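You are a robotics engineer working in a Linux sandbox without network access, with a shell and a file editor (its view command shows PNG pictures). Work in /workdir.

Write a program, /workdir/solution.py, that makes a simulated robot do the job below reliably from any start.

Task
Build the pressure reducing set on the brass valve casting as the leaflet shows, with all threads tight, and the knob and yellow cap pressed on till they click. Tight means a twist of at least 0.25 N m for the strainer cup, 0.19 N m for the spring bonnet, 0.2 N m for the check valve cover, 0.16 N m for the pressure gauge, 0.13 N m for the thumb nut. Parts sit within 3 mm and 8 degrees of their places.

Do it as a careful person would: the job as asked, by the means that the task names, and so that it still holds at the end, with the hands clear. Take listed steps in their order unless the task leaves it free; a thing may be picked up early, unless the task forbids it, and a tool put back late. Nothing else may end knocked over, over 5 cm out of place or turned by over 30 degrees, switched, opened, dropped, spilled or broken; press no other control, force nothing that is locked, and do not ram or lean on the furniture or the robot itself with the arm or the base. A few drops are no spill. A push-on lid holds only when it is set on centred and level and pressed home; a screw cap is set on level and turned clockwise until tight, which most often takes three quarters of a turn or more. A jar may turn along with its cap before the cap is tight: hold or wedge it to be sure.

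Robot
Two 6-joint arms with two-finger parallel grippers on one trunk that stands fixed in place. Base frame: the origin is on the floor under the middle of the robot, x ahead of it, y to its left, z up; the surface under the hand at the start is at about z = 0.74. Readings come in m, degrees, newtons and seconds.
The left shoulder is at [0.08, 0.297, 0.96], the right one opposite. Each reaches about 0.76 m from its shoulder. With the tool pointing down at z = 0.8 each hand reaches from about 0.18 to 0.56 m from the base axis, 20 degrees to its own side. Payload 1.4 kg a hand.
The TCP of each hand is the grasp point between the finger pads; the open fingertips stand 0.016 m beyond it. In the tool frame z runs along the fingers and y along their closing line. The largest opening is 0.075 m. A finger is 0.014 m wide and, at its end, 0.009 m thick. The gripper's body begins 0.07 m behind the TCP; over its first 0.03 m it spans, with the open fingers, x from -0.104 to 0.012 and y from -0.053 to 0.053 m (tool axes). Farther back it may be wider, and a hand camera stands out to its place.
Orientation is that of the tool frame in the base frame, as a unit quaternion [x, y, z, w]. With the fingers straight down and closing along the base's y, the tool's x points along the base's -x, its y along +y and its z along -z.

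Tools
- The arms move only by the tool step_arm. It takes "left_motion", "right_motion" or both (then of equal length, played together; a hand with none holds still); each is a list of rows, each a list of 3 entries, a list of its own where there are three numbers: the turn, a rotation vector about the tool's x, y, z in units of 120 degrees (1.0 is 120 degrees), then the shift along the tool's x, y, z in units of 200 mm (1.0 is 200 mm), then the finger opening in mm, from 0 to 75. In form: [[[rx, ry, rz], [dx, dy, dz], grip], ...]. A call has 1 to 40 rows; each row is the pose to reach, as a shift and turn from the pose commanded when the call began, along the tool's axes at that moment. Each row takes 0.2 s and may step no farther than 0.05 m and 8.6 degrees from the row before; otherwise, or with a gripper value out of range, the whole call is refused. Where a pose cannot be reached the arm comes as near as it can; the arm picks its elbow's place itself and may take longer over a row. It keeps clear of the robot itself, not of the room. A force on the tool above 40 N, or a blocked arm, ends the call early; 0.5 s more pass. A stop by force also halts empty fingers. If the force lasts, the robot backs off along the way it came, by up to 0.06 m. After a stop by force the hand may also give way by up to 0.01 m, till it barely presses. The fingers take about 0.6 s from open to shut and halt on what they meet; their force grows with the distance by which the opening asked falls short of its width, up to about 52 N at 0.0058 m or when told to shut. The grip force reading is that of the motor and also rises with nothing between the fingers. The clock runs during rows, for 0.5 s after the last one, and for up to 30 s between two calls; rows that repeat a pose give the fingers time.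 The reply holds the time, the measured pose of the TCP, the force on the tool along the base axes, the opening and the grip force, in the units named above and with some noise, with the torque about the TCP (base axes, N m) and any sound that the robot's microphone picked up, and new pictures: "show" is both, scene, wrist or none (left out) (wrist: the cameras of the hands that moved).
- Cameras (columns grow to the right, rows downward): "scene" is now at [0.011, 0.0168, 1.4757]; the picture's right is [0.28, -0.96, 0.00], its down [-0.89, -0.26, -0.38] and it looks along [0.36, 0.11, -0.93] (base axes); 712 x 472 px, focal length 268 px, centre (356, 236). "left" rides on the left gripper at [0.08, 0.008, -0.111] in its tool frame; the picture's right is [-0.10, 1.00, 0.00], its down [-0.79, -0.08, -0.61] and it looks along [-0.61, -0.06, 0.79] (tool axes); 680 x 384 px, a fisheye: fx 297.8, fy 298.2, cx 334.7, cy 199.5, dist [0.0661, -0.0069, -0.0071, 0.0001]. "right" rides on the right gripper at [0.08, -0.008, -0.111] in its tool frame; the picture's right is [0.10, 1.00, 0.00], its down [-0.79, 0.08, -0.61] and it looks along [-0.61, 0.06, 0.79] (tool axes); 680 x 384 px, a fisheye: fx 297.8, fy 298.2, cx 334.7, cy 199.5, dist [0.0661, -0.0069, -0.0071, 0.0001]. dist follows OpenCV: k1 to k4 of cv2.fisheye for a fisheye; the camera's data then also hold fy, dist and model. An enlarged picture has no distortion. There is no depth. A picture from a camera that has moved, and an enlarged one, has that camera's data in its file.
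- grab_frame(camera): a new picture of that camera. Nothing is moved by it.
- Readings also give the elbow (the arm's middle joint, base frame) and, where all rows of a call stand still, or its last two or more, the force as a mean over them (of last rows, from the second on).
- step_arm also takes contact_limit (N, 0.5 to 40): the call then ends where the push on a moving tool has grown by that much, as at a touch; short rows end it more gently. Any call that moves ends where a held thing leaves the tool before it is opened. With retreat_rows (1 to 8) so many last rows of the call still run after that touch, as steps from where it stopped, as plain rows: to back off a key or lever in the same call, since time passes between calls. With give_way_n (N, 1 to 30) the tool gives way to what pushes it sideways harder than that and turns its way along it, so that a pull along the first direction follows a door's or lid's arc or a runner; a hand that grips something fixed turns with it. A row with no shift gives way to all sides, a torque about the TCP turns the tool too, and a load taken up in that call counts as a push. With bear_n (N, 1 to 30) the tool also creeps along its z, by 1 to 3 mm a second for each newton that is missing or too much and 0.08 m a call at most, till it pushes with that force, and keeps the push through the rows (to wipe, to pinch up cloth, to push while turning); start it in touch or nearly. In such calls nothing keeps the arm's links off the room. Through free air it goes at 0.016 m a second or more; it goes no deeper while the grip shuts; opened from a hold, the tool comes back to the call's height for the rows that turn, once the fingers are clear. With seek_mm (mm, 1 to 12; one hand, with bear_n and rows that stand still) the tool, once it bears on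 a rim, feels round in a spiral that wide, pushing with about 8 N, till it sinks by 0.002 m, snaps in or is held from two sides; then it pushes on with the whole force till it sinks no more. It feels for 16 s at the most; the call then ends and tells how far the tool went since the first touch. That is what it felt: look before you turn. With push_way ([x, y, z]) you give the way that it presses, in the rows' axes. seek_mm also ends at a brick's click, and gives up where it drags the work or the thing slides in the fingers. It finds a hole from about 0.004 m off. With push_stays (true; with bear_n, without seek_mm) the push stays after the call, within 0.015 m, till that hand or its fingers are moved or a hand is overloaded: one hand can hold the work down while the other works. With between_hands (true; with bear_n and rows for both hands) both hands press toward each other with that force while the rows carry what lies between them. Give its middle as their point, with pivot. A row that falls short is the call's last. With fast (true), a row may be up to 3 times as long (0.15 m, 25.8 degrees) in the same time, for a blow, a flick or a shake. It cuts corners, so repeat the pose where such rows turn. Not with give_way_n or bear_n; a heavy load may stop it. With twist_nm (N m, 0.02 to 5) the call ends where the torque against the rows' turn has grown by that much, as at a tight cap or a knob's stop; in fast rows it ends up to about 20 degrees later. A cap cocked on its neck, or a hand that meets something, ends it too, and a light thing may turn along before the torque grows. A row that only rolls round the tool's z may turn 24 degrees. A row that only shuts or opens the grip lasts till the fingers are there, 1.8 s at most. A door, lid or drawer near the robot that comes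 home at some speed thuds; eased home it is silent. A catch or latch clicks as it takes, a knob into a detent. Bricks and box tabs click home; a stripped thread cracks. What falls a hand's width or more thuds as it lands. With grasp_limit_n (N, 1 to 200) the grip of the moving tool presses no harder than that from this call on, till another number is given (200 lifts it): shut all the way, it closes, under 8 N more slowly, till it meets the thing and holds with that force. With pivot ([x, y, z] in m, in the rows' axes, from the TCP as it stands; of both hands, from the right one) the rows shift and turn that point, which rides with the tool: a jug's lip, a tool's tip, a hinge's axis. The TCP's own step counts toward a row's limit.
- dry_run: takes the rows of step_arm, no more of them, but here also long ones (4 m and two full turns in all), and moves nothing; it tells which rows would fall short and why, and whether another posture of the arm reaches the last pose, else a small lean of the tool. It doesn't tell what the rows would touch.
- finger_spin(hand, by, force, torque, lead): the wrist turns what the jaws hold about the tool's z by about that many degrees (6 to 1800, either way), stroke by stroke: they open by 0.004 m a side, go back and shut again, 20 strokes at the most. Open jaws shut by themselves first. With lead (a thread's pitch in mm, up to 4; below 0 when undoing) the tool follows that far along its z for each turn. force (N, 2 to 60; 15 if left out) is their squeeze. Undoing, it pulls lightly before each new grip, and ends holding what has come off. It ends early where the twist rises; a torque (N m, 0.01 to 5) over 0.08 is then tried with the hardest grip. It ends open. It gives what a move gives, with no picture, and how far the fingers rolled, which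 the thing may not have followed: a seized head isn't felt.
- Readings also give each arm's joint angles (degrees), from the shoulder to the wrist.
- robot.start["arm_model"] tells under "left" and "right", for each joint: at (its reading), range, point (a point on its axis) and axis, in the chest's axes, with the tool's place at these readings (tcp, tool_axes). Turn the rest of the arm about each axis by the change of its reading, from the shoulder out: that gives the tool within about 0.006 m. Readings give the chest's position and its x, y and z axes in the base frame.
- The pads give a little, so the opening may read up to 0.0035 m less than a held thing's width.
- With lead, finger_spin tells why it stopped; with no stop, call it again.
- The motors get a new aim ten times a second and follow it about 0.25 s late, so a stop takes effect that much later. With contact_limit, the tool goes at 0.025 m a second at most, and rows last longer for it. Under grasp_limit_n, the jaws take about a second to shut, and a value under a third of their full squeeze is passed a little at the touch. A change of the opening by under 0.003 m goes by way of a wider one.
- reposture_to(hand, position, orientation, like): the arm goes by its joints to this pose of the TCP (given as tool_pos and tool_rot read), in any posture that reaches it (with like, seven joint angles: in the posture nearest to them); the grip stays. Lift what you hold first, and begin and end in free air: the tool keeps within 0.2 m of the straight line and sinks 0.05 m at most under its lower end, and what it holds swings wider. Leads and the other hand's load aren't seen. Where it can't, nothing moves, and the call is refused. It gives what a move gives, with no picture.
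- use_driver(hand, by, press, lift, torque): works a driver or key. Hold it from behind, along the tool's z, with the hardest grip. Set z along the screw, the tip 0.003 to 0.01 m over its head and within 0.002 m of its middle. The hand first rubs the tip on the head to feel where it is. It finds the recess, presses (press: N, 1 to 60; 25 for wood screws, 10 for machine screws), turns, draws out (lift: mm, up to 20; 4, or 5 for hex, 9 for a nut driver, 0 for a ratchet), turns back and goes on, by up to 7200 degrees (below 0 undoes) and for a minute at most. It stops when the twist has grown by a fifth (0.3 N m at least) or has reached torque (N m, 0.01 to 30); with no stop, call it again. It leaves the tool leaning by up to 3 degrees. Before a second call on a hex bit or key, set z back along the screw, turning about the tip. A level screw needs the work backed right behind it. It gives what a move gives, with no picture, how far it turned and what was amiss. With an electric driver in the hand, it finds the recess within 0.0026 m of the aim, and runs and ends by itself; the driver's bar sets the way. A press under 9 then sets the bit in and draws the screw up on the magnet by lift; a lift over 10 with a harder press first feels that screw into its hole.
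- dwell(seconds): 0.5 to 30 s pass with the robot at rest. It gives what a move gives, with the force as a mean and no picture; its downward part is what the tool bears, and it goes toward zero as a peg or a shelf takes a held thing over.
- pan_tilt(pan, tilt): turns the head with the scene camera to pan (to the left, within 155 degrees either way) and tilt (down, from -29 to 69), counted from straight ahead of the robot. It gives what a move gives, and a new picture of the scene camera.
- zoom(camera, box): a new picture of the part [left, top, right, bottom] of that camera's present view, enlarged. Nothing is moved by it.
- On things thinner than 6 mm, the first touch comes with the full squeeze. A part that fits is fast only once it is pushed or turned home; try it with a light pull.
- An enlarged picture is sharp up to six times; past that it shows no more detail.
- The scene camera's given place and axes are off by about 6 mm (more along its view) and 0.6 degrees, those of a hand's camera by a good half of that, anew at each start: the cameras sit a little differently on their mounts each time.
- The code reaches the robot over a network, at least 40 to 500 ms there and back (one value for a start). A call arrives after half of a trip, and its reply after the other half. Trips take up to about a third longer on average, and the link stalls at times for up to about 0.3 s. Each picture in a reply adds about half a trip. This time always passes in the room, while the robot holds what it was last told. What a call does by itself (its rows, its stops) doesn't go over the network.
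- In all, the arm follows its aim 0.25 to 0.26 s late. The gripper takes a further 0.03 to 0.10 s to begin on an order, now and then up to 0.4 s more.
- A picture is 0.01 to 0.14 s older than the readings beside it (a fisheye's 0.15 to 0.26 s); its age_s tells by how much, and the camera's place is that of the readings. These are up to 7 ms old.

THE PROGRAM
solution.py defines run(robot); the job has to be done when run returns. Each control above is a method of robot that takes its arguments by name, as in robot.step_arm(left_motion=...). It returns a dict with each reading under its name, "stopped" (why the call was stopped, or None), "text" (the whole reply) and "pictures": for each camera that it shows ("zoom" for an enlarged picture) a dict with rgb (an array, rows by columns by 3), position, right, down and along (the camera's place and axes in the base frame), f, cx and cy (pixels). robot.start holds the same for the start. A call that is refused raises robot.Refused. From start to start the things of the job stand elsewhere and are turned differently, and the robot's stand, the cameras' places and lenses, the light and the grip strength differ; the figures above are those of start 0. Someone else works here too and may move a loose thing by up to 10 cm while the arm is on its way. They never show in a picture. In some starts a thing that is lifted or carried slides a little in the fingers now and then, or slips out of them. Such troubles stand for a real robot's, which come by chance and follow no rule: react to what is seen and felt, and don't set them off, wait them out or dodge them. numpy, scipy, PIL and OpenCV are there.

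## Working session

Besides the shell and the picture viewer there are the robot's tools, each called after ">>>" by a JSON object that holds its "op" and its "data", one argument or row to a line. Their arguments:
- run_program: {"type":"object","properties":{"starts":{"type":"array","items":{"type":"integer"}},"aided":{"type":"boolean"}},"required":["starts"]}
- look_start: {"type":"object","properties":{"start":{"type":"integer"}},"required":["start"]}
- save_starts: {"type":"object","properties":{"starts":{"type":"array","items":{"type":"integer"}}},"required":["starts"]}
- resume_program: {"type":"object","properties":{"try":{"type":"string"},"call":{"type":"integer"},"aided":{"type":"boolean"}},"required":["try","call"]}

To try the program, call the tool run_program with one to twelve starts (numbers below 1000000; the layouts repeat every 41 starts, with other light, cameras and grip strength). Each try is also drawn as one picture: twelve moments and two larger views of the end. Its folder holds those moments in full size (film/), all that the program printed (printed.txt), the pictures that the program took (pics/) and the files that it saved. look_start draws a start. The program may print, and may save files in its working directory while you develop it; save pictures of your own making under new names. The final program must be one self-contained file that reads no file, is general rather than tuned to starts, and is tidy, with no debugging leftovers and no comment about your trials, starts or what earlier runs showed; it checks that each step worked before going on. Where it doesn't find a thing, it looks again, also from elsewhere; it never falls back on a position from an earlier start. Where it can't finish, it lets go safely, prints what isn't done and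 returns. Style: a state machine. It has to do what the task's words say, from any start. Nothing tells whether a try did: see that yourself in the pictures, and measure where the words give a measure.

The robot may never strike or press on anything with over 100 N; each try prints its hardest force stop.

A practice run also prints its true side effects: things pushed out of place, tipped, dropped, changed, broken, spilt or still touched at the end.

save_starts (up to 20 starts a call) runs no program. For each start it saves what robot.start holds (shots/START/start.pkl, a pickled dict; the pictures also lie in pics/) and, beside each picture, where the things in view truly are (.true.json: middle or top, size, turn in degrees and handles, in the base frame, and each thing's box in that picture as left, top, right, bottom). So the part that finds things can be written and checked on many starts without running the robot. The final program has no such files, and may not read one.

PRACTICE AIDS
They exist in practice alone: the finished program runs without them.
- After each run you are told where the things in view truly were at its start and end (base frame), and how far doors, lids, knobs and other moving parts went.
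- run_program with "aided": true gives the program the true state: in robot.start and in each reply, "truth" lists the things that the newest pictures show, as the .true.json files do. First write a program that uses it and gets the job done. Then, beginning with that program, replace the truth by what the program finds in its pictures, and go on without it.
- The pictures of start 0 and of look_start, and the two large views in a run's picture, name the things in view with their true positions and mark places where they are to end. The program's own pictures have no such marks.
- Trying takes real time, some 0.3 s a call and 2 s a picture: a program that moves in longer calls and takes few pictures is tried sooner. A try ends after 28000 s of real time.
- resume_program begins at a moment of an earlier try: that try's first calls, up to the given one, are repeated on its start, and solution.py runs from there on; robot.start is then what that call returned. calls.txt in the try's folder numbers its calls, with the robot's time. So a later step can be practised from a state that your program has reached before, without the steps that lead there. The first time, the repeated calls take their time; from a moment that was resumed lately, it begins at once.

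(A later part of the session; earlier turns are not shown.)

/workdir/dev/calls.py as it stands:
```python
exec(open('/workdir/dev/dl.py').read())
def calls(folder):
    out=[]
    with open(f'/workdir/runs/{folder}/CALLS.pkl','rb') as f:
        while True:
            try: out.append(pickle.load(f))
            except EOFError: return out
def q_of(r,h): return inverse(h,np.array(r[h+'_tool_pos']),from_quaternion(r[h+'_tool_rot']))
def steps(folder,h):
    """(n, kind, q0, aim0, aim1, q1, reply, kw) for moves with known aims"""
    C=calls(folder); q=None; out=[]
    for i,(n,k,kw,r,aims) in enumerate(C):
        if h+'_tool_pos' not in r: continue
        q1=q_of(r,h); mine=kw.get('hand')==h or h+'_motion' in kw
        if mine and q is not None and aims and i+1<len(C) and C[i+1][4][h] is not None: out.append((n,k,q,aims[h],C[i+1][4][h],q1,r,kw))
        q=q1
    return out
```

```bash
cd /workdir; cat src/e_kit.py src/f_hand.py
```

```text
# ---------------------------------------------------------------- the kit

MAT, WOOD, BRASS, BLACK, WHITE, GREY, STEEL, BLUE, GREEN, YELLOW, ORANGE, RED, CLEAR = range(13)
ALONG_X = rot([0, np.pi / 2, 0])


def ring(inner, outer, height, colour):
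    return Lathe([(inner, 0, colour), (outer, 0), (outer, height), (inner, height)])


SHAPES = {
    "cup seal": ring(18, 21.5, 3.6, BLACK),
    "strainer mesh": Lathe([(9.3, 0, WHITE), (11.6, 0), (11.6, 5.3, GREY), (11.6, 54.7, WHITE), (11.6, 60),
                            (9.3, 60, BLACK)]),
    "strainer cup": Lathe([(18, 0, BLACK), (21.6, 0), (21.6, 14), (19.3, 14, CLEAR), (19.3, 55), (16.5, 61), (0, 61),
                           (0, 57), (15.5, 57), (15.5, 14, BLACK), (18, 14)]),
    "reducer cartridge": Lathe([(0, 0, BLUE), (11, 0), (11, 16), (6, 16, BRASS), (6, 31.7), (4.8, 33), (0, 33)]),
    "diaphragm": Lathe([(6.4, 0, BLACK), (18, 0), (18, 3), (10, 3, STEEL), (10, 12.3), (9, 13.2), (6.4, 13.2)]),
    "slip ring": ring(14.6, 17.9, 10, WHITE),
    "coil spring": ring(10.2, 13.2, 40, GREEN),
    "spring plate": Lathe([(0, 0, BRASS), (9.2, 0), (9.2, 6), (13.6, 6), (13.6, 9), (6, 9), (6, 18), (5, 19), (0, 19)]),
    "spring bonnet": Lathe([(22.5, 0, BLACK), (25.3, 0), (25.3, 16.7), (23.5, 18.8), (18.3, 18.8), (18.3, 60.4),
                            (17, 62), (8, 62, BRASS), (8, 71.7), (6.8, 73), (0, 73), (0, 58, BLACK), (14.5, 58),
                            (14.5, 14), (22.5, 14)]),
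    "setting knob": Lathe([(8.3, 0, GREEN), (17, 0), (17, 15.9), (15, 18), (0, 18), (0, 10), (8.3, 10)]),
    "fibre washer": ring(13.3, 16.5, 3.2, ORANGE),
    "check valve": Lathe([(0, 0, WHITE), (10, 0), (10, 22), (7, 22, GREY), (7, 35.4), (0, 35.4)]),
    "check valve cover": Lathe([(13.5, 0, BRASS), (16.5, 0), (16.5, 11.4), (15.5, 12.5), (10.9, 12.5), (10.9, 21),
                                (12.6, 21), (12.6, 26), (11.9, 27.4), (0, 27.4), (0, 23), (8, 23), (8, 10),
                                (13.5, 10)]),
    "pressure gauge": Lathe([(0, 0, BRASS), (6.6, 0), (6.6, 14), (9.6, 14), (9.6, 23, BLACK), (18.5, 23), (20.3, 24.2),
                             (20.3, 41), (18.4, 42, WHITE), (0, 42)]),
    "test point cap": Lathe([(5.9, 0, YELLOW), (7.6, 0), (8.1, 0.6), (8.1, 15.5), (7, 17), (0, 17), (0, 11),
                             (4.85, 11), (4.85, 1.2)]),
    "thumb nut": Lathe([(3.5, 0, BRASS), (6, 0), (6, 4.8), (9.4, 4.8), (9.4, 13.8), (3.5, 13.8)]),
    "stop lever": Group(Block((-8.9, -7.4, 0), (-4.85, 7.4, 8), STEEL), Block((4.85, -7.4, 0), (8.9, 7.4, 8), STEEL),
                        Block((-4.85, -7.4, 0), (4.85, -3.5, 8), STEEL), Block((-4.85, 3.5, 0), (4.85, 7.4, 8), STEEL),
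                        Block((8.9, -7.4, 4.5), (24, 7.4, 8), STEEL), Block((24, -8.3, 2), (55.5, 8.3, 11.5), RED)),
}

PORTS = {"stem": -113, "strainer": -57, "reducer": 3, "check": 57, "test": 88, "gauge": 122}


def port(name, *profile):
    return Lathe([(0, 14, BRASS), *profile]), (PORTS[name] * MM, 0, 0)


CASTING = Group(
    port("stem", (17, 14), (19.5, 25), (10, 39), (10, 47.3), (3, 47.3), (3, 64.3), (1.9, 65.4), (0, 65.4)),
    port("strainer", (19, 14), (22, 30), (22, 42.2), (17.4, 42.2), (17.4, 54.5), (16.5, 55.5), (13.8, 55.5),
         (12.5, 54.2), (12.5, 37), (0, 37)),
    port("reducer", (21, 14), (24, 30), (24, 53.6), (21.4, 53.6), (21.4, 64.3), (20.6, 65.2), (19.2, 65.2),
         (18.4, 64.2), (18.4, 53.4), (12.8, 53.4), (11.8, 52.4), (11.8, 37), (0, 37)),
    port("check", (14, 14), (16.3, 30), (16.3, 50), (12.9, 50), (12.9, 60.7), (12.1, 61.5), (11.4, 61.5), (10.3, 60.4),
         (10.3, 37), (0, 37)),
    port("test", (8.4, 14), (8.4, 45), (4.6, 45), (4.6, 54.2), (3.6, 55.4), (0, 55.4)),
    port("gauge", (10.4, 14), (10.4, 51.5), (8.1, 51.5), (6.8, 50.4), (6.8, 37), (0, 37)),
    (Lathe([(0, 0, BRASS), (12.8, 0), (12.8, 13), (19.3, 13), (19.3, 25), (16.3, 25), (16.3, 299), (19.3, 299),
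            (19.3, 311), (12.8, 311), (12.8, 324), (0, 324)]), (-0.161, 0, 0.0215), ALONG_X),
    *[Block((s - 10.3, -36, 0), (s + 10.3, 36, 6), BRASS) for s in (-57, 97)],
    Block((-117.4, -3.1, 47), (-108.6, 3.1, 55), BRASS), Block((-147, -4.3, 38), (-140, 4.3, 49), BRASS))


class Kind:
    """What is known of a part; heights are in mm above the casting's feet.

    seat: where its foot ends up. mouth: where its foot can first catch on something.
    start: where its foot is when it is let go, or when turning or pressing begins.
    tip: how far above its foot the fingertips hold it for fitting.
    plain: the share of its edges that must be met in a picture of it in its place. fix: how it is made fast.
    """

    def __init__(self, name, port, seat, start, mouth, tip, plain, fix=None, torque=0.0, pitch=1.5,
                 either_way=False, top_heavy=False):
        self.name, self.shape, self.port, self.plain = name, SHAPES[name], PORTS[port] * MM, plain
        self.seat, self.start, self.mouth, self.tip = seat * MM, start * MM, mouth * MM, tip * MM
        self.fix, self.torque, self.pitch = fix, torque, pitch * MM
        self.round, self.either_way, self.top_heavy = isinstance(self.shape, Lathe), either_way, top_heavy
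        self.seated = Solid(self.shape, [self.port, 0, self.seat], rot_z(np.pi))

    @cached_property
    def points(self):
        return skin_of(self.shape, 1.5 * MM)[0]

    @cached_property
    def colours(self):
        return skin_of(self.shape, 1.5 * MM)[2]

    @cached_property
    def height(self):
        return self.points[:, 2].max()

    @cached_property
    def diameter(self):
        return 2 * self.points[:, 1].max()

    @cached_property
    def lies(self):
        """The tilts at which the part can rest, upright first, each with how far off it may be let go."""
        tilts = np.arange(-1, 182) * DEG
        section = (self.points.mean(0) - self.points)[:, 1:]
        bends = np.diff(np.sign(np.diff(np.max(section @ [np.sin(tilts), np.cos(tilts)], 0))))
        lows, peaks = tilts[1:-1][bends > 0], tilts[1:-1][bends < 0]
        slacks = [np.min(peaks[peaks > low] - low, initial=np.pi / 2) / 2 for low in lows]
        return [(low, 3 * DEG if self.top_heavy and not low else slack)
                for low, slack in zip(lows, slacks) if slack > 4 * DEG]


KINDS = {kind.name: kind for kind in (
    Kind("cup seal", "strainer", 42, 43, 55.5, 0, 0.7, either_way=True),
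    Kind("strainer mesh", "strainer", 37, 38, 55.5, 38, 0.5, either_way=True),
    Kind("strainer cup", "strainer", 46, 50.5, 55.5, 36, 0.55, "screw", 0.25),
    Kind("reducer cartridge", "reducer", 37, 41, 53.5, 25, 0.65),
    Kind("diaphragm", "reducer", 53, 60, 70, 7, 0.76),
    Kind("slip ring", "reducer", 57, 58.5, 65, 5.5, 0.78, either_way=True),
    Kind("coil spring", "reducer", 57, 58, 68, 22, 0.43, either_way=True),
    Kind("spring plate", "reducer", 91, 91.5, 97, 12, 0.76),
    Kind("spring bonnet", "reducer", 53, 57.5, 65, 40, 0.6, "screw", 0.19),
    Kind("setting knob", "reducer", 115, 118, 126, 3, 0.6, "click"),
    Kind("fibre washer", "check", 49, 50.5, 61.5, 0, 0.8, either_way=True),
    Kind("check valve", "check", 37, 40, 61.5, 26, 0.55),
    Kind("check valve cover", "check", 53, 57.5, 61.5, 4, 0.55, "screw", 0.2),
    Kind("test point cap", "test", 44, 47, 55.4, 8, 0.6, "click"),
    Kind("pressure gauge", "gauge", 40, 44.5, 51.5, 27, 0.6, "screw", 0.16, top_heavy=True),
    Kind("stop lever", "stem", 48, 49, 65.6, 1, 0.6),
    Kind("thumb nut", "stem", 56, 62, 65.6, 6, 0.6, "screw", 0.13, pitch=1.0))}


@lru_cache(maxsize=None)
def assembly(*names):
    """The casting with these parts in their places, as one shape."""
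    pieces = CASTING.pieces + [piece for name in names for piece in KINDS[name].seated.pieces()]
    return Group(*[(piece.shape, piece.p, piece.R) for piece in pieces])


def peg(x, y, radius, height):
    return Solid(Lathe([(0, 0, WOOD), (radius, 0), (radius, height), (0, height)]), (x * MM, y * MM, 0))


PEGS = [peg(100, 140, 12, 10), peg(-38, 140, 19, 13), peg(-38, 70, 14, 10), peg(-38, -70, 14, 13),
        peg(30, 70, 14, 11), peg(100, -140, 11, 13),
        Solid(Block((-116, 14, 0), (-88, 26, 10), WOOD)), Solid(Block((-116, 62, 0), (-88, 69, 10), WOOD))]
SOCKETS = {name: Solid(SHAPES[name], np.array(place) * MM, rot_z(np.pi / 2)) for name, place in (
    ("strainer mesh", (100, 140, 10)), ("cup seal", (-38, 140, 10)), ("diaphragm", (-38, 70, 10)),
    ("fibre washer", (-38, -70, 10)), ("stop lever", (-102, 20, 6)))}
LEAFLET = Hull([(x, y, z) for x, z in ((-4, 0), (-4, 6), (120, 275), (170, 275), (170, 0)) for y in (-218, 218)])
BODY = Solid(Hull(list(itertools.product((-100, 160), (-450, 450), (735, 860)))))


# ---------------------------------------------------------------- the gripper

FINGERTIP = 16.5 * MM
FINGER_OUTLINE = np.array([[(5.4, 6.5, -3.2), (5.4, 3.3, 14.8)], [(5.4, 0, 14.8), (-5.0, 0, 14.8)],
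                           [(-5.0, 0, 14.8), (-23.2, 0.5, -3.2)]]) * MM


def finger(side):
    """One finger in the tool frame, with its pad on the plane y = 0."""
    levels = [(15.5, -5.2, 3.4), (-5, -25, 7), (-36, -56, 22), (-50, -92, 28), (-62, -92, 28)]
    return Group(*[Hull([(x, side * y, z) for z, back, thick in pair for x in (5.6, back) for y in (0, thick)])
                   for pair in zip(levels, levels[1:])])


FINGERS = {side: finger(side) for side in (-1, 1)}
PALM = Hull(list(itertools.product((-107, 15), (-56, 56), (-102, -60))))


def fingers_at(p, R, width):
    """The fingers' pieces for a tool pose and an opening in mm."""
    return [Solid(piece.shape, p + R[:, 1] * side * width * MM / 2, R)
            for side, group in FINGERS.items() for piece in group.pieces]


def find_mount(view, width):
    """The camera's true place in the tool frame, from a picture of the open fingers in that frame."""
    share = np.linspace(0.12, 0.88, 14)[:, None]
    line = np.concatenate([a + share * (b - a) for a, b in FINGER_OUTLINE]) + [0, width * MM / 2, 0]
    along = np.repeat(unit(FINGER_OUTLINE[:, 1] - FINGER_OUTLINE[:, 0]), len(share), 0)
    image, pixels = tone(view, 2.0), []
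    shifts = np.stack(np.meshgrid(*[np.arange(-70, 71, 2)] * 2), -1).reshape(-1, 1, 2)
    for mirror in ([1, 1, 1], [1, -1, 1]):
        guess = view.project(line * mirror)
        normals = 2 * unit(view.project((line + 1e-4 * along) * mirror) - guess)[:, ::-1] * [1, -1]
        contrast = norm(sample(image, guess + shifts + normals) - sample(image, guess + shifts - normals))
        pixels.append(guess + shifts[np.minimum(contrast, 1.2).mean(1).argmax()])
    points, tangents = (np.r_[v, v * [1, -1, 1]] for v in (line, along))
    p = gauss_newton(lambda p: (view.posed(p, view.R).project(points) - np.concatenate(pixels)).ravel(),
                     view.p, np.full(3, 1e-5))[0]
    p, met, _ = fit_edges(lambda _: [(lambda p: (view.posed(p, view.R), points), tangents, None)],
                          p, [4 * MM] * 3, np.array([1, 0.6, 0.4]) * MM)
    return p if met > 0.6 and norm(p - view.p) < 14 * MM else None
```

```bash
cd /workdir; cat src/c_arm.py; cat dev/show.py dev/tr.py
```

```text
# ---------------------------------------------------------------- the arms

SIDE = {"left": 1, "right": -1}
SHOULDER_Z, SHOULDER_OUT = 0.96, 0.02
UPPER_ARM, FOREARM, FOREARM_BEND = 0.264, np.hypot(0.245, 0.06), np.arctan2(0.06, 0.245)
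WRIST_LINK, HAND_LINK, HAND_OFFSET = 0.0739, 0.1664, 0.044
JOINT_LOW = np.array([-140, -88, 2, -88, -88, -118]) * DEG
JOINT_HIGH = np.array([140, 118, 175, 88, 88, 118]) * DEG
FRICTION_LAG = np.array([0.25, 0.78, 0.60, 0.40, 0.36, 0.38]) * DEG
WEIGHT_LAG = np.array([0, 0.08, -0.2, 0.1, 0, 0]) * DEG
JOINT_PLAY = 0.25 * DEG
OPEN = 75.0


def base_of(hand):
    return np.array([0.06, 0.3 * SIDE[hand], SHOULDER_Z])


def forward(hand, q):
    """The tool's pose at these joint angles, and the places of elbow, wrist and hand."""
    out, side = heading(q[0]), heading(q[0] + np.pi / 2)

    def link(angle):
        return np.sin(angle) * out + np.cos(angle) * UP

    pitch = q[1] + q[2] + q[3]
    elbow = base_of(hand) + SHOULDER_OUT * out + UPPER_ARM * link(q[1])
    wrist = elbow + FOREARM * link(q[1] + q[2] - FOREARM_BEND)
    centre = wrist + WRIST_LINK * link(pitch)
    z = np.cos(q[4]) * link(pitch) + np.sin(q[4]) * side
    back = link(pitch + np.pi / 2)
    x = np.cos(q[5]) * back + np.sin(q[5]) * cross(z, back)
    return centre + HAND_LINK * z + HAND_OFFSET * x, np.array([x, cross(z, x), z]).T, (elbow, wrist, centre)


def inverse(hand, p, R):
    """Joint angles for tool poses (arrays allowed); NaN where the arm is too short."""
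    x, z = R[..., :, 0], R[..., :, 2]
    centre = p - HAND_LINK * z - HAND_OFFSET * x - base_of(hand)
    yaw = np.arctan2(centre[..., 1], centre[..., 0])
    out = np.stack([np.cos(yaw), np.sin(yaw), 0 * yaw], -1)
    pitch = np.arctan2(np.sum(z * out, -1), z[..., 2]) % (2 * np.pi)
    lean = np.arcsin(np.clip(np.sum(z * cross(UP, out), -1), -1, 1))
    back = np.cos(pitch)[..., None] * out - np.sin(pitch)[..., None] * UP
    roll = np.arctan2(np.sum(x * cross(z, back), -1), np.sum(x * back, -1))
    far = norm(centre[..., :2]) - SHOULDER_OUT - WRIST_LINK * np.sin(pitch)
    high = centre[..., 2] - WRIST_LINK * np.cos(pitch)
    cosine = (far ** 2 + high ** 2 - UPPER_ARM ** 2 - FOREARM ** 2) / (2 * UPPER_ARM * FOREARM)
    bend = np.arccos(np.where(np.abs(cosine) <= 1, cosine, np.nan))
    shoulder = np.arctan2(far, high) - np.arctan2(FOREARM * np.sin(bend), UPPER_ARM + FOREARM * np.cos(bend))
    elbow = bend + FOREARM_BEND
    return np.stack([yaw, shoulder, elbow, pitch - shoulder - elbow, lean, roll], -1)


def joint_room(q):
    """The least angle left to any joint's limit or to the stretched arm; negative beyond."""
    room = np.minimum(np.min(np.minimum(q - JOINT_LOW, JOINT_HIGH - q), -1),
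                      (q[..., 2] - FOREARM_BEND - 12 * DEG) / 3)
    return np.where(np.isnan(room), -1.0, room)


class ArmModel:
    """Learns where the hand truly is from what the motors read.

    Its parameters are joint offsets, flex under weight, play, and the mounts of base and hand.
    """

    SIGMA = np.r_[[0.03] * 6, [0.003] * 4, [0.002] * 6, [0.012, 0.012, 0.004], [0.008] * 3,
                  [0.002] * 3, [0.005] * 3]
    PLAY_GUESS = np.array([-0.06, -0.1, -0.08, -0.17, -0.07, -0.05]) * DEG

    def __init__(self, hand):
        self.hand = hand
        self.x = np.zeros(len(self.SIGMA))
        self.x[10:16] = self.PLAY_GUESS
        self.info = np.diag(self.SIGMA ** -2.0)
        self.nudge = None

    def weight_torques(self, q):
        p, R, (elbow, wrist, centre) = forward(self.hand, q)
        out, shoulder = heading(q[0]), base_of(self.hand)
        masses = [((shoulder + elbow) / 2, 1.2), ((elbow + wrist) / 2, 1.0), (centre, 0.4),
                  (centre + 0.07 * R[:, 2], 0.8)]
        torques = [sum(9.8 * m * (c - joint) @ out for c, m in masses[k:])
                   for k, joint in enumerate((shoulder, elbow, wrist))]
        return np.array(torques + [-0.55 * np.sin(q[4])])

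    def predict(self, x, q, play, torques):
        bent = q + x[:6] + x[10:16] * play
        bent[1:5] += x[6:10] * torques
        p, R, _ = forward(self.hand, bent)
        base, tilt = base_of(self.hand), rot(x[19:22])
        return base + x[16:19] + tilt @ (p + R @ x[22:25] - base), tilt @ R @ rot(x[25:28])

    def pose(self, q, play):
        p, R = self.predict(self.x, q, play, self.weight_torques(q))
        if self.nudge is None:
            return p, R
        where, shift, turn = self.nudge
        near = np.exp(-(norm(q - where) / 0.7) ** 2)
        return p + near * shift, rot(near * turn) @ R

    def joints(self, p, R, play):
        """The motor angles that put the hand truly at this pose."""
        aim_p, aim_R = p, R
        q = inverse(self.hand, p, R)
        for _ in range(4):
            if np.isnan(q).any():
                q = inverse(self.hand, aim_p - 0.03 * unit(at_height(p - base_of(self.hand), 0)), aim_R)
                if np.isnan(q).any():
                    return q
            read_p, read_R, _ = forward(self.hand, q)
            true_p, true_R = self.pose(q, play)
            aim_p, aim_R = read_p + p - true_p, read_R @ true_R.T @ R
            q = inverse(self.hand, aim_p, aim_R)
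        return q

    def learn(self, q, play, p, R, covariance):
        """Takes in a measured pose of the hand; covariance is that of its (shift, turn)."""
        torques, old = self.weight_torques(q), self.x

        def miss(x):
            model_p, model_R = self.predict(x, q, play, torques)
            return np.r_[p - model_p, rotvec(R @ model_R.T)]

        scatter = np.diag(np.r_[[0.6 * MM] * 3, [0.1 * DEG] * 3] ** 2)
        whiten = np.linalg.cholesky(np.linalg.inv(covariance + scatter)).T
        prior = np.linalg.cholesky(self.info).T
        self.x, self.info = gauss_newton(lambda x: np.r_[whiten @ miss(x), prior @ (x - old)],
                                         old, np.full(len(old), 1e-6))
        rest = scatter @ np.linalg.solve(covariance + scatter, miss(self.x))
        self.nudge = (q, rest[:3], rest[3:])


class Arm:
    """One arm, moved in true coordinates.

    The motors' aim is kept as joint angles; it is unknown after a call that the robot steered itself.
    """

    def __init__(self, robot, hand):
        self.robot, self.hand = robot, hand
        self.model = ArmModel(hand)
        self.play = np.zeros(6)
        self.grip, self.clicked = OPEN, False
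        self.q = self.aim = None
        self.read(robot.start)
        self.camera = View(robot.start["pictures"][hand])
        p, R, _ = forward(hand, self.q)
        self.mount_p, self.mount_R = R.T @ (self.camera.p - p), R.T @ self.camera.R

    def read(self, reply):
        def value(name):
            return np.array(reply[f"{self.hand}_{name}"], float)

        q = inverse(self.hand, value("tool_pos"), from_quaternion(value("tool_rot")))
        if np.isnan(q).any():
            q = self.q
        if self.q is not None:
            self.play = np.clip(self.play + (q - self.q) / JOINT_PLAY * 2, -1, 1)
        self.q, self.reply = q, reply
        self.force, self.torque = value("contact_force"), value("torque")
        self.width = float(value("grip_width")) / MM
        self.clicked |= "snap" in str(reply.get("heard"))
        return reply

    @property
    def pose(self):
        return self.model.pose(self.q, self.play)

    def solve(self, p, R):
        q = self.model.joints(p, R, self.play)
        q = self.model.joints(p, R, np.clip(self.play + np.nan_to_num(q - self.q) / JOINT_PLAY * 2, -1, 1))
        if joint_room(q) < 0:
            raise Trouble(f"the {self.hand} arm cannot reach there")
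        return q

    def reaches(self, p, R, margin):
        return joint_room(self.model.joints(p, R, np.zeros(6))) > margin

    def solve_near(self, p, R):
        """As solve, but the tool may lean outward to reach farther."""
        side = cross(unit(at_height(p - base_of(self.hand), 0)), UP)
        for lean in np.arange(0, 50, 4) * DEG:
            q = self.model.joints(p, rot(side * lean) @ R, self.play)
            if joint_room(q) >= 0:
                return q
        raise Trouble(f"the {self.hand} arm cannot reach there")

    def rows(self, aims, grips):
        p0, R0, _ = forward(self.hand, self.q if self.aim is None else self.aim)
        poses = [forward(self.hand, q)[:2] for q in aims]
        return {self.hand + "_motion": [
            [(rotvec(R0.T @ R) / (120 * DEG)).tolist(), (R0.T @ (p - p0) / 0.2).tolist(),
             float(np.clip(grip, 0, OPEN))] for (p, R), grip in zip(poses, grips)]}

    def blocked(self, postures):
        """Asks the robot which of these postures would meet its own body."""
        aims = [*np.linspace(self.q, postures[0], 7)[1:-1], *postures]
        text = self.robot.dry_run(**self.rows(aims, [self.grip] * len(aims)))["text"]
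        short = re.search(r"fall short: row ([\d, ]+)", text)
        return np.isin(np.arange(len(postures)) + 6, [int(row) for row in re.findall(r"\d+", short[1] if short else "")])

    def send(self, aims, **options):
        reply = self.read(self.robot.step_arm(**self.rows(aims, [self.grip] * len(aims)), **options))
        self.aim = None if reply["stopped"] or "bear_n" in options else aims[-1]
        return reply

    def stay(self, rows=1, grip=None, **options):
        """Rows that stand still: to work the fingers, or to let the robot press."""
        self.grip = self.grip if grip is None else grip
        aim = self.aim
        reply = self.send([self.q if aim is None else aim] * rows, **options)
        if aim is None:
            self.aim = None
        return reply

    def twist(self, angle, **options):
        """Adds to the aim a turn about the tool's z, and holds it for a reading."""
        rows = [[[0, 0, angle / (120 * DEG)], [0, 0, 0], self.grip]] * 3
        self.aim = None
        return self.read(self.robot.step_arm(**{self.hand + "_motion": rows}, **options))

    def relax(self):
        """Takes the load off the joints."""
        self.aim_at(self.q)
        self.aim = self.q if self.aim is None else self.aim

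    def aim_at(self, aim):
        """Gives the motors an aim near by, whatever their aim was before."""
        p, R, _ = forward(self.hand, aim)
        try:
            reply = self.read(self.robot.reposture_to(
                hand=self.hand, position=p.tolist(), orientation=to_quaternion(R).tolist(),
                like=self.reply[f"{self.hand}_joint angles"]))
        except self.robot.Refused:
            return self.send([aim])
        self.aim = None if reply["stopped"] else aim
        return reply

    def rest(self):
        """Lets the joints creep to a halt."""
        self.read(self.robot.dwell(seconds=0.5))

    def lead(self, path):
        """Aims that lead a joint path by the friction, so that the joints follow it."""
        aims, last = [], self.q
        lag = np.zeros(6) if self.aim is None else np.clip(self.aim - self.q, -2 * FRICTION_LAG, 2 * FRICTION_LAG)
        softness = (0.25 + 0.9 * np.exp(-norm(path[-1] - self.q) / (1.5 * DEG))) * DEG
        for q in path:
            step = q - last
            lag = lag + (WEIGHT_LAG + np.sign(step) * FRICTION_LAG - lag) * (1 - np.exp(-np.abs(step) / softness))
            aims.append(np.clip(q + lag, JOINT_LOW, JOINT_HIGH))
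            last = q
        return aims

    def split(self, aims, shift, turn):
        """Adds rows where a step would be too long."""
        rows, last = [], self.aim
        for q in aims:
            for count in itertools.count(1):
                steps = [last + (q - last) * k / count for k in range(count + 1)]
                poses = [forward(self.hand, s) for s in steps]
                if all(norm(b[0] - a[0]) <= shift and norm(rotvec(b[1] @ a[1].T)) <= turn
                       for a, b in zip(poses, poses[1:])):
                    break
            rows += steps[1:]
            last = q
        return rows

    def play_path(self, path, fast=False, grip=None, **options):
        """Follows a joint path; gives the last reply, which tells of any stop."""
        if self.aim is None:
            self.relax()
        reach = 2.2 if fast else 1.0
        rows = self.split(self.lead(path), 0.046 * reach, 8.2 * DEG * reach)
        self.grip = self.grip if grip is None else grip
        if fast:
            rows.append(rows[-1])
            options["fast"] = True
        for first in range(0, len(rows), 40):
            reply = self.send(rows[first:first + 40], **options)
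            if self.aim is None:
                break
        return reply

    def line(self, p, R, step):
        """The joint path of a straight move."""
        p0, R0 = self.pose
        turn = rotvec(R @ R0.T)
        count = int(max(1, np.ceil(norm(p - p0) / step), np.ceil(norm(turn) / (7 * DEG))))
        return [self.solve(p0 + (p - p0) * k / count, rot(turn * k / count) @ R0) for k in range(1, count + 1)]

    def move(self, p, R, step=0.03, **options):
        return self.play_path(self.line(p, R, step), **options)

    def creep(self, q):
        """A short and exact step."""
        return self.aim_at(self.lead([q])[-1])

    def approach(self, p, R, within):
        """Creeps to a pose in free air; within is how far off it may stay along each axis, in mm."""
        goal = p
        for count in range(4):
            self.creep(self.solve_near(goal, R))
            miss = p - self.pose[0]
            if norm(miss / within) < MM:
                break
            goal = goal + np.clip(miss, -3 * MM, 3 * MM) / 2 * (count > 0)

    def place_camera(self, view):
        """Gives a picture just taken by this hand's camera its true pose."""
        p, R = self.pose
        return view.posed(p + R @ self.mount_p, R @ forward(self.hand, self.q)[1].T @ view.R)

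    def learn(self, guess, view, info):
        """Takes in a picture whose pose was guessed as one thing and found to be another."""
        p, R = self.pose
        turn = view.R @ guess.R.T
        lever = turn @ (p - guess.p)
        carry = np.eye(6)
        carry[:3, 3:] = cross(np.eye(3), lever).T
        self.model.learn(self.q, self.play, view.p + lever, turn @ R, carry @ np.linalg.inv(info) @ carry.T)
exec(open('/workdir/dev/calls.py').read())
f,a,b=sys.argv[1],int(sys.argv[2]),int(sys.argv[3]); h=sys.argv[4] if len(sys.argv)>4 else 'right'
for n,k,kw,r,aims in calls(f):
    if a<=n<=b and h+'_tool_pos' in r:
        rows=kw.get(h+'_motion'); o={x:y for x,y in kw.items() if x not in ('left_motion','right_motion','position','orientation','like','hand')}
        print(n,k[:4],len(rows) if rows else '',round(rows[-1][2]) if rows else '',o or '',f"t {r['t']:.1f}",(np.array(r[h+'_tool_pos'])*1000).round(1),'F',r[h+'_contact_force'],'T',r[h+'_torque'][2],'w',round(r[h+'_grip_width']*1000,1),r[h+'_grasp_force'],'roll',r[h+'_joint angles'][6],(r['stopped'] or '')[:200],r.get('heard',''))
"""tr.py folder name...: changes of the true place of things over a run"""
exec(open('/workdir/dev/calls.py').read())
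C=calls(sys.argv[1]); thr=float(os.environ.get('THR',2))
for name in sys.argv[2:]:
    last=None; ln=0; print('--',name)
    for n,k,kw,r,aims in C:
        for o in r.get('truth') or []:
            if o['name']==name:
                v=np.r_[np.array(o['centre'])*1000,o['tilt']/2,o['yaw']*(name in('valve casting','kit board','stop lever'))]
                if last is None or np.abs(v-last).max()>thr: print(' ',ln,'->',n,f"t {r['t']:.0f}",o['centre'],'yaw',o['yaw'],'tilt',o['tilt']); last=v
                ln=n
```

```bash
cd /workdir; THR=3 python3 dev/tr.py runs/028_start22 body board | tail -20;  THR=3 python3 dev/tr.py runs/028_start23 body board | tail -30
```

```text
Traceback (most recent call last):
  File "/workdir/dev/tr.py", line 3, in <module>
    C=calls(sys.argv[1]); thr=float(os.environ.get('THR',2))
  File "<string>", line 4, in calls
FileNotFoundError: [Errno 2] No such file or directory: '/workdir/runs/runs/028_start22/CALLS.pkl'
Traceback (most recent call last):
  File "/workdir/dev/tr.py", line 3, in <module>
    C=calls(sys.argv[1]); thr=float(os.environ.get('THR',2))
  File "<string>", line 4, in calls
FileNotFoundError: [Errno 2] No such file or directory: '/workdir/runs/runs/028_start23/CALLS.pkl'
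```

```bash
cd /workdir; cat dev/calls.py; THR=3 python3 dev/tr.py 028_start22 'valve casting' | tail -20;  THR=3 python3 dev/tr.py 028_start23 'valve casting' | tail -30
```

```text
exec(open('/workdir/dev/dl.py').read())
def calls(folder):
    out=[]
    with open(f'/workdir/runs/{folder}/CALLS.pkl','rb') as f:
        while True:
            try: out.append(pickle.load(f))
            except EOFError: return out
def q_of(r,h): return inverse(h,np.array(r[h+'_tool_pos']),from_quaternion(r[h+'_tool_rot']))
def steps(folder,h):
    """(n, kind, q0, aim0, aim1, q1, reply, kw) for moves with known aims"""
    C=calls(folder); q=None; out=[]
    for i,(n,k,kw,r,aims) in enumerate(C):
        if h+'_tool_pos' not in r: continue
        q1=q_of(r,h); mine=kw.get('hand')==h or h+'_motion' in kw
        if mine and q is not None and aims and i+1<len(C) and C[i+1][4][h] is not None: out.append((n,k,q,aims[h],C[i+1][4][h],q1,r,kw))
        q=q1
    return out
  496 -> 497 t 657 [0.097, -0.614, 0.933] yaw -151.0 tilt 3
  511 -> 512 t 664 [0.305, -0.379, 0.902] yaw -91.0 tilt 3
  513 -> 514 t 672 [0.096, -0.614, 0.926] yaw -151.0 tilt 3
  528 -> 529 t 679 [0.303, -0.383, 0.905] yaw -90.0 tilt 3
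  530 -> 531 t 687 [0.095, -0.615, 0.927] yaw -151.0 tilt 3
  545 -> 546 t 694 [0.304, -0.38, 0.905] yaw -91.0 tilt 3
  547 -> 548 t 702 [0.096, -0.613, 0.93] yaw -152.0 tilt 2
  562 -> 563 t 708 [0.307, -0.382, 0.903] yaw -91.0 tilt 3
  564 -> 565 t 716 [0.096, -0.615, 0.931] yaw -152.0 tilt 2
  579 -> 580 t 723 [0.306, -0.377, 0.908] yaw -91.0 tilt 3
  581 -> 582 t 731 [0.098, -0.616, 0.929] yaw -151.0 tilt 2
  596 -> 597 t 737 [0.303, -0.386, 0.903] yaw -91.0 tilt 3
  598 -> 599 t 745 [0.095, -0.615, 0.929] yaw -152.0 tilt 2
  613 -> 614 t 751 [0.305, -0.382, 0.906] yaw -91.0 tilt 3
  615 -> 616 t 760 [0.095, -0.617, 0.931] yaw -151.0 tilt 2
  630 -> 631 t 766 [0.306, -0.381, 0.908] yaw -91.0 tilt 2
  632 -> 633 t 774 [0.092, -0.616, 0.93] yaw -152.0 tilt 2
  647 -> 648 t 780 [0.303, -0.383, 0.907] yaw -91.0 tilt 2
  649 -> 650 t 789 [0.096, -0.614, 0.927] yaw -152.0 tilt 2
  664 -> 665 t 795 [0.304, -0.382, 0.904] yaw -91.0 tilt 2
-- valve casting
  0 -> 1 t 1 [0.436, -0.314, 0.773] yaw 134.0 tilt 0
  64 -> 65 t 88 [0.425, -0.312, 0.774] yaw 134.0 tilt 2
  65 -> 66 t 89 [0.415, -0.31, 0.774] yaw 134.0 tilt 2
  66 -> 67 t 90 [0.41, -0.309, 0.774] yaw 134.0 tilt 2
  409 -> 410 t 559 [0.405, -0.303, 0.778] yaw 134.0 tilt 3
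  432 -> 433 t 595 [0.304, -0.376, 0.904] yaw 94.0 tilt 4
  437 -> 438 t 602 [0.311, -0.374, 0.889] yaw 94.0 tilt 5
  442 -> 443 t 611 [0.454, -0.138, 0.779] yaw 75.0 tilt 5
  474 -> 475 t 664 [0.464, -0.141, 0.778] yaw 71.0 tilt 3
  475 -> 476 t 665 [0.468, -0.143, 0.778] yaw 69.0 tilt 3
  478 -> 479 t 667 [0.472, -0.145, 0.778] yaw 68.0 tilt 3
```

```bash
cd /workdir; THR=3 python3 dev/tr.py 028_start22 'valve casting' | head -8;  python3 dev/show.py 028_start22 368 400 | cut -c1-260; echo; python3 dev/show.py 028_start23 396 420 | cut -c1-260
```

```text
-- valve casting
  0 -> 1 t 1 [0.342, -0.161, 0.773] yaw -69.0 tilt 0
  364 -> 365 t 501 [0.343, -0.162, 0.78] yaw -70.0 tilt 1
  365 -> 366 t 508 [0.346, -0.162, 0.773] yaw -70.0 tilt 0
  387 -> 388 t 543 [0.299, -0.387, 0.905] yaw -90.0 tilt 2
  392 -> 393 t 550 [0.305, -0.389, 0.89] yaw -90.0 tilt 1
  397 -> 398 t 557 [0.405, -0.07, 0.773] yaw -51.0 tilt 0
  402 -> 403 t 563 [0.389, -0.046, 0.779] yaw -46.0 tilt 3
369 dwel   {'seconds': 0.5} t 511.1 [ 343.9 -166.6  817.7] F [-0.5, -1.4, 1.3] T -0.01 w 16.0 0.2 roll 4.2  
371 dwel   {'seconds': 0.5} t 516.9 [ 343.6 -167.1  817.9] F [0.4, 0.6, -0.5] T 0.03 w 16.1 0.1 roll 4.2  
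373 step   {'fast': True} t 520.9 [ 343.8 -166.9  817.9] F [2.0, 1.5, -1.1] T 0.0 w 16.1 0.0 roll 4.2  
374 dwel   {'seconds': 0.5} t 522.0 [ 344.1 -166.7  817.7] F [-0.3, -0.9, 0.2] T 0.01 w 16.1 0.0 roll 4.2  
376 dwel   {'seconds': 0.5} t 524.0 [ 343.5 -166.6  818. ] F [-3.8, -1.8, 1.2] T -0.04 w 16.6 0.0 roll 4.1  
378 repo    t 525.5 [ 344.  -167.6  818.2] F [-2.8, -0.8, 1.1] T 0.02 w 16.6 0.0 roll 4.2  
379 repo    t 526.4 [ 344.3 -167.   818.1] F [2.6, 1.9, 0.0] T 0.0 w 16.6 0.2 roll 4.2  
380 repo    t 527.7 [ 343.8 -167.   818.3] F [1.3, 0.6, -1.3] T 0.0 w 16.6 0.0 roll 4.2  
381 repo    t 528.5 [ 344.1 -167.3  818.1] F [-2.0, 0.0, -0.5] T -0.03 w 16.6 0.1 roll 4.2  
382 repo    t 529.3 [ 344.  -166.5  818. ] F [3.2, 0.0, 0.8] T 0.04 w 16.6 0.1 roll 4.2  
383 repo    t 530.6 [ 343.5 -167.   818.3] F [-1.1, -1.2, -0.2] T -0.05 w 16.7 0.1 roll 4.1  
384 repo    t 531.4 [ 344.3 -166.9  817.7] F [1.8, 1.8, -1.9] T 0.01 w 16.7 0.0 roll 4.2  
385 repo    t 532.2 [ 344.5 -167.2  817.6] F [0.2, 0.2, 1.1] T 0.04 w 16.7 0.0 roll 4.2  
386 step    t 535.2 [ 344.6 -167.4  817.6] F [0.8, 0.5, 1.1] T 0.07 w 16.7 0.0 roll 4.2  
387 step    t 538.9 [ 343.7 -166.5  818. ] F [-2.9, -0.9, -0.3] T -0.01 w 16.5 0.0 roll 4.1  
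388 step 7 75 {'fast': True} t 542.9 [ 296.8 -385.1  951.2] F [2.9, -0.8, -14.3] T 0.0 w 16.5 0.1 roll -17.5  
389 step    t 545.4 [ 296.9 -384.8  950.9] F [-0.9, -0.1, -14.7] T -0.06 w 16.8 0.0 roll -17.6  
390 dwel   {'seconds': 0.5} t 546.5 [ 296.8 -384.9  951. ] F [1.2, -0.6, -13.0] T -0.04 w 16.8 0.0 roll -17.6  
392 step    t 548.2 [ 296.9 -384.7  950.9] F [0.4, -0.8, -13.2] T -0.05 w 16.8 0.0 roll -17.6  
393 step   {'contact_limit': 5} t 549.5 [ 303.3 -387.4  935.9] F [-2.4, 0.5, -12.5] T 0.06 w 16.8 0.0 roll -17.6 stopped in row 3 (left hand): the force on the tool changed by as much as was asked; the commanded pose now lies on the row's line, as far along as
394 step    t 550.7 [ 303.2 -386.8  934.3] F [2.8, -0.9, -12.1] T 0.05 w 16.8 0.1 roll -17.5  
395 repo    t 551.5 [ 303.2 -386.8  934.3] F [2.5, -1.7, -10.6] T 0.05 w 16.8 0.0 roll -17.6  
396 step    t 552.9 [ 302.8 -387.5  934.1] F [-1.8, 0.9, -13.2] T -0.02 w 16.9 0.1 roll -17.6  
397 step   {'fast': True} t 555.2 [ 302.8 -386.7  934. ] F [-1.5, 0.5, -12.3] T -0.02 w 16.9 0.0 roll -17.6  
398 step 6 36 {'fast': True} t 557.0 [403.3 -71.5 815.2] F [-2.4, -9.8, 16.9] T 0.39 w 17.6 0.0 roll -5.3  
399 dwel   {'seconds': 0.5} t 558.1 [403.2 -71.5 815.2] F [-2.5, -10.2, 16.3] T 0.41 w 17.6 0.0 roll -5.3  

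396 dwel   {'seconds': 0.5} t 545.1 [ 410.2 -309.5  849.3] F [-0.7, -0.1, 2.3] T -0.03 w 10.5 53.1 roll -39.0  
398 dwel   {'seconds': 0.5} t 547.2 [ 410.1 -309.5  849.2] F [-1.3, -0.1, 0.6] T 0.0 w 10.5 52.9 roll -39.0  
400 dwel   {'seconds': 0.5} t 548.7 [ 410.  -309.6  849.1] F [-1.2, 0.7, 2.2] T -0.05 w 10.5 53.4 roll -39.0  
402 repo    t 550.5 [ 410.7 -307.9  839.3] F [-4.4, 0.0, -0.1] T 0.01 w 10.5 53.0 roll -38.4  
403 repo    t 551.3 [ 414.2 -306.6  839.3] F [-0.2, -0.8, 0.4] T 0.02 w 10.5 52.7 roll -38.4  
404 repo    t 552.2 [ 411.8 -306.9  837.5] F [1.6, 0.0, 1.1] T 0.04 w 10.5 53.4 roll -38.1  
405 repo    t 553.0 [ 411.2 -307.1  834. ] F [0.5, 0.5, 0.3] T 0.06 w 10.5 53.1 roll -38.1  
406 step 4 0  t 554.4 [ 412.1 -305.5  824.5] F [0.5, -0.7, 1.5] T 0.02 w 10.5 53.2 roll -38.0  
407 step 3 0  t 555.7 [ 411.8 -307.   817.8] F [-0.3, 0.1, 1.7] T -0.02 w 10.5 53.0 roll -38.0  
408 repo    t 556.5 [ 411.6 -306.4  818. ] F [-0.8, 0.5, -0.8] T -0.01 w 10.5 53.0 roll -38.0  
409 step 2 19  t 557.7 [ 411.4 -306.8  818. ] F [-0.6, -0.5, 0.2] T -0.04 w 16.6 0.1 roll -38.0  
410 step 4 19  t 559.1 [ 406.2 -303.4  825.2] F [0.3, -0.3, -15.6] T 0.0 w 16.7 0.1 roll -38.1  
411 step 1 75  t 564.8 [ 406.5 -302.1  825.7] F [0.9, 0.3, -15.4] T -0.03 w 17.3 0.1 roll -38.1  
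412 dwel   {'seconds': 0.5} t 566.0 [ 406.6 -302.   825.8] F [3.1, -0.2, -15.6] T -0.01 w 17.0 0.0 roll -38.1  
414 dwel   {'seconds': 0.5} t 568.2 [ 406.7 -301.8  825.8] F [-1.3, 0.0, -13.8] T 0.01 w 17.0 0.0 roll -38.1  
416 dwel   {'seconds': 0.5} t 573.7 [ 406.9 -302.8  826.1] F [-2.4, 0.3, -15.7] T 0.01 w 17.1 0.1 roll -38.2  
418 step   {'fast': True} t 577.1 [ 406.8 -301.9  826.4] F [2.5, 0.0, -13.8] T -0.05 w 17.1 0.1 roll -38.2  
419 dwel   {'seconds': 0.5} t 578.2 [ 407.2 -302.7  826.9] F [0.4, -0.3, -18.1] T 0.0 w 17.1 0.1 roll -38.2  
```

```bash
cd /workdir; cat dev/v1.py; cat dev/sum.py | head -40; grep -n "cartridge" runs/028_start23/OUT.txt | cut -c1-260 | head -20; grep -n "cartridge" runs/028_start22/OUT.txt | cut -c1-260 | head -20;  python3 dev/show.py 028_start22 340 368 | cut -c1-200
```

```text
exec(open('/workdir/dev/rp.py').read())
ims=[]
for a in sys.argv[1:]:
    f,n=a.split(':'); pm=picmap(f); n=max(k for k in pm if k<=int(n)); ims.append(label(fit(cv2.imread(pm[n])[:,:,::-1].copy(),600,339),f'{f} {n}'))
save('m',sheet(ims,2 if len(ims)<7 else 3))
"""sum.py run [starts]: per part, the lines of note"""
import sys,glob,re
run=sys.argv[1]; W=int(__import__('os').environ.get('W',170))
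for d in sorted(glob.glob(f'/workdir/runs/{run}_start*'),key=lambda d:int(d.split('start')[-1])):
    s=d.split('start')[-1]
    if sys.argv[2:] and s not in sys.argv[2:]: continue
    L=open(d+'/OUT.txt').read().replace('np.float64','').split('\n'); print('####',s,L[-2],'|',L[-3][:150]); part=''; last=None
    for l in L:
        if l.startswith('=='): part=l[3:].split(' t ')[0]
        if re.search(r'^!!|BAD|SKIPPED|CRASH|LOGERR|enter False|fasten False',l):
            l=re.sub(r"\{'name.*'centre': (\[.*?\]).*'tilt': (\d+).*",r'\1 \2',l); l=re.sub(r'\s+',' ',l)
            key=re.sub(r'[\d.]+','',l)
            if key!=last: print(f' {part.split()[-1] if part else ""}:',l[:W])
            last=key
48:== reducer cartridge t 490
49:  look l reducer cartridge mat 1 c1.14 s1.14 [0.86] moved [ 1.03  0.59 -0.06] tilt 0 0 n 353
51:  pick l reducer cartridge c 3.9 lean -24 at [0.62 0.33] w 22/20.2 ok True t 509
54:  look r reducer cartridge mat 1 c1.04 s1.04 [0.87] moved [ 0.41  0.51 -0.05] tilt 0 0 n 384
56:  pick r reducer cartridge c 1.0 lean 0 at [ 0.43 -0.  ] w 12/10.0 ok True t 540
51:== reducer cartridge t 432
52:  look l reducer cartridge mat 1 c1.00 s1.00 [0.9] moved [ 0.7   0.04 -0.03] tilt 0 0 n 310
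54:  pick l reducer cartridge c 1.0 lean 0 at [0.26 0.25] w 12/10.5 ok True t 451
56:  look r reducer cartridge mat 1 c1.07 s1.07 [0.9] moved [-0.47 -0.12 -0.03] tilt 0 0 n 337
58:  pick r reducer cartridge c 0.6 lean 0 at [ 0.39 -0.03] w 12/10.0 ok True t 479
340 repo    t 472.5 [386.4 -46.3 784.4] F [-0.2, 1.0, 1.0] T 0.01 w 36.1 0.1 roll -0.1  
341 repo    t 473.3 [385.4 -47.3 781.6] F [-1.8, -1.6, 0.9] T -0.01 w 36.1 0.2 roll -0.1  
342 repo    t 474.1 [386.  -46.4 780.7] F [-3.0, -1.8, 0.9] T 0.0 w 36.1 0.0 roll -0.1  
343 repo    t 474.9 [389.5 -43.7 783.4] F [1.7, 0.9, -0.6] T -0.02 w 36.1 0.0 roll -0.1  
344 repo    t 475.8 [385.  -47.4 779. ] F [3.2, 4.2, -0.3] T -0.03 w 36.1 0.0 roll -0.1  
345 repo    t 476.6 [384.3 -47.2 778.6] F [-1.0, -0.1, 0.8] T -0.01 w 36.1 0.1 roll -0.1  
346 step 1 0  t 477.6 [384.3 -47.2 778.7] F [-1.9, -0.6, 0.0] T -0.05 w 10.0 57.9 roll -0.1  
347 step 3 0  t 478.8 [387.5 -44.9 812.1] F [-1.3, -0.5, -1.4] T -0.01 w 10.0 58.5 roll -0.2  
349 step 8 0  t 481.4 [ 339.9 -165.1  892.4] F [4.6, 1.8, -0.4] T 0.07 w 10.1 58.2 roll 4.2  
350 step 2 0  t 482.3 [ 339.8 -167.8  846.8] F [-0.3, 0.1, 2.3] T 0.0 w 10.1 58.1 roll 4.2  
351 dwel   {'seconds': 0.5} t 483.4 [ 339.7 -167.9  846.8] F [-0.9, 0.7, 1.6] T -0.02 w 10.1 58.3 roll 4.2  
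353 dwel   {'seconds': 0.5} t 485.5 [ 339.6 -168.   846.7] F [0.4, 1.3, 1.3] T -0.02 w 10.1 58.1 roll 4.2  
355 dwel   {'seconds': 0.5} t 486.8 [ 339.6 -168.1  846.6] F [-0.1, 0.4, 1.7] T -0.01 w 10.1 58.0 roll 4.2  
357 repo    t 492.7 [ 338.1 -167.   840.1] F [-4.5, -1.9, -1.1] T 0.0 w 10.4 57.9 roll 4.1  
358 repo    t 493.5 [ 338.6 -166.4  839.9] F [0.1, -0.8, 0.9] T -0.01 w 10.4 57.7 roll 4.1  
359 repo    t 494.3 [ 338.9 -164.4  837.8] F [0.3, -0.1, 2.1] T 0.02 w 10.4 58.2 roll 4.2  
360 repo    t 495.1 [ 337.5 -165.5  833.9] F [-0.8, -1.0, 1.1] T -0.03 w 10.4 58.2 roll 4.1  
361 step 4 0  t 496.7 [ 338.2 -165.8  823.4] F [0.6, 0.6, 1.2] T 0.05 w 10.4 57.9 roll 4.2  
362 step 2 0  t 497.7 [ 338.6 -166.1  817.7] F [-0.6, 0.4, 0.4] T 0.0 w 10.4 58.5 roll 4.1  
363 repo    t 498.5 [ 338.6 -166.1  818. ] F [0.3, -0.1, -0.4] T 0.0 w 10.4 58.2 roll 4.1  
364 step 2 19  t 499.6 [ 338.6 -165.2  818. ] F [0.2, 0.1, -0.4] T -0.06 w 15.6 0.1 roll 4.3  
365 step 4 19  t 501.0 [ 340.7 -166.6  826.1] F [-1.1, -0.3, -16.2] T -0.05 w 15.6 0.0 roll 4.3  
366 step 1 75  t 508.0 [ 343.6 -166.6  817.8] F [-1.3, -0.7, 0.3] T 0.02 w 16.0 0.1 roll 4.2  
367 dwel   {'seconds': 0.5} t 509.1 [ 344.  -167.6  817.8] F [3.5, 1.8, -0.1] T -0.01 w 16.0 0.2 roll 4.2  
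```

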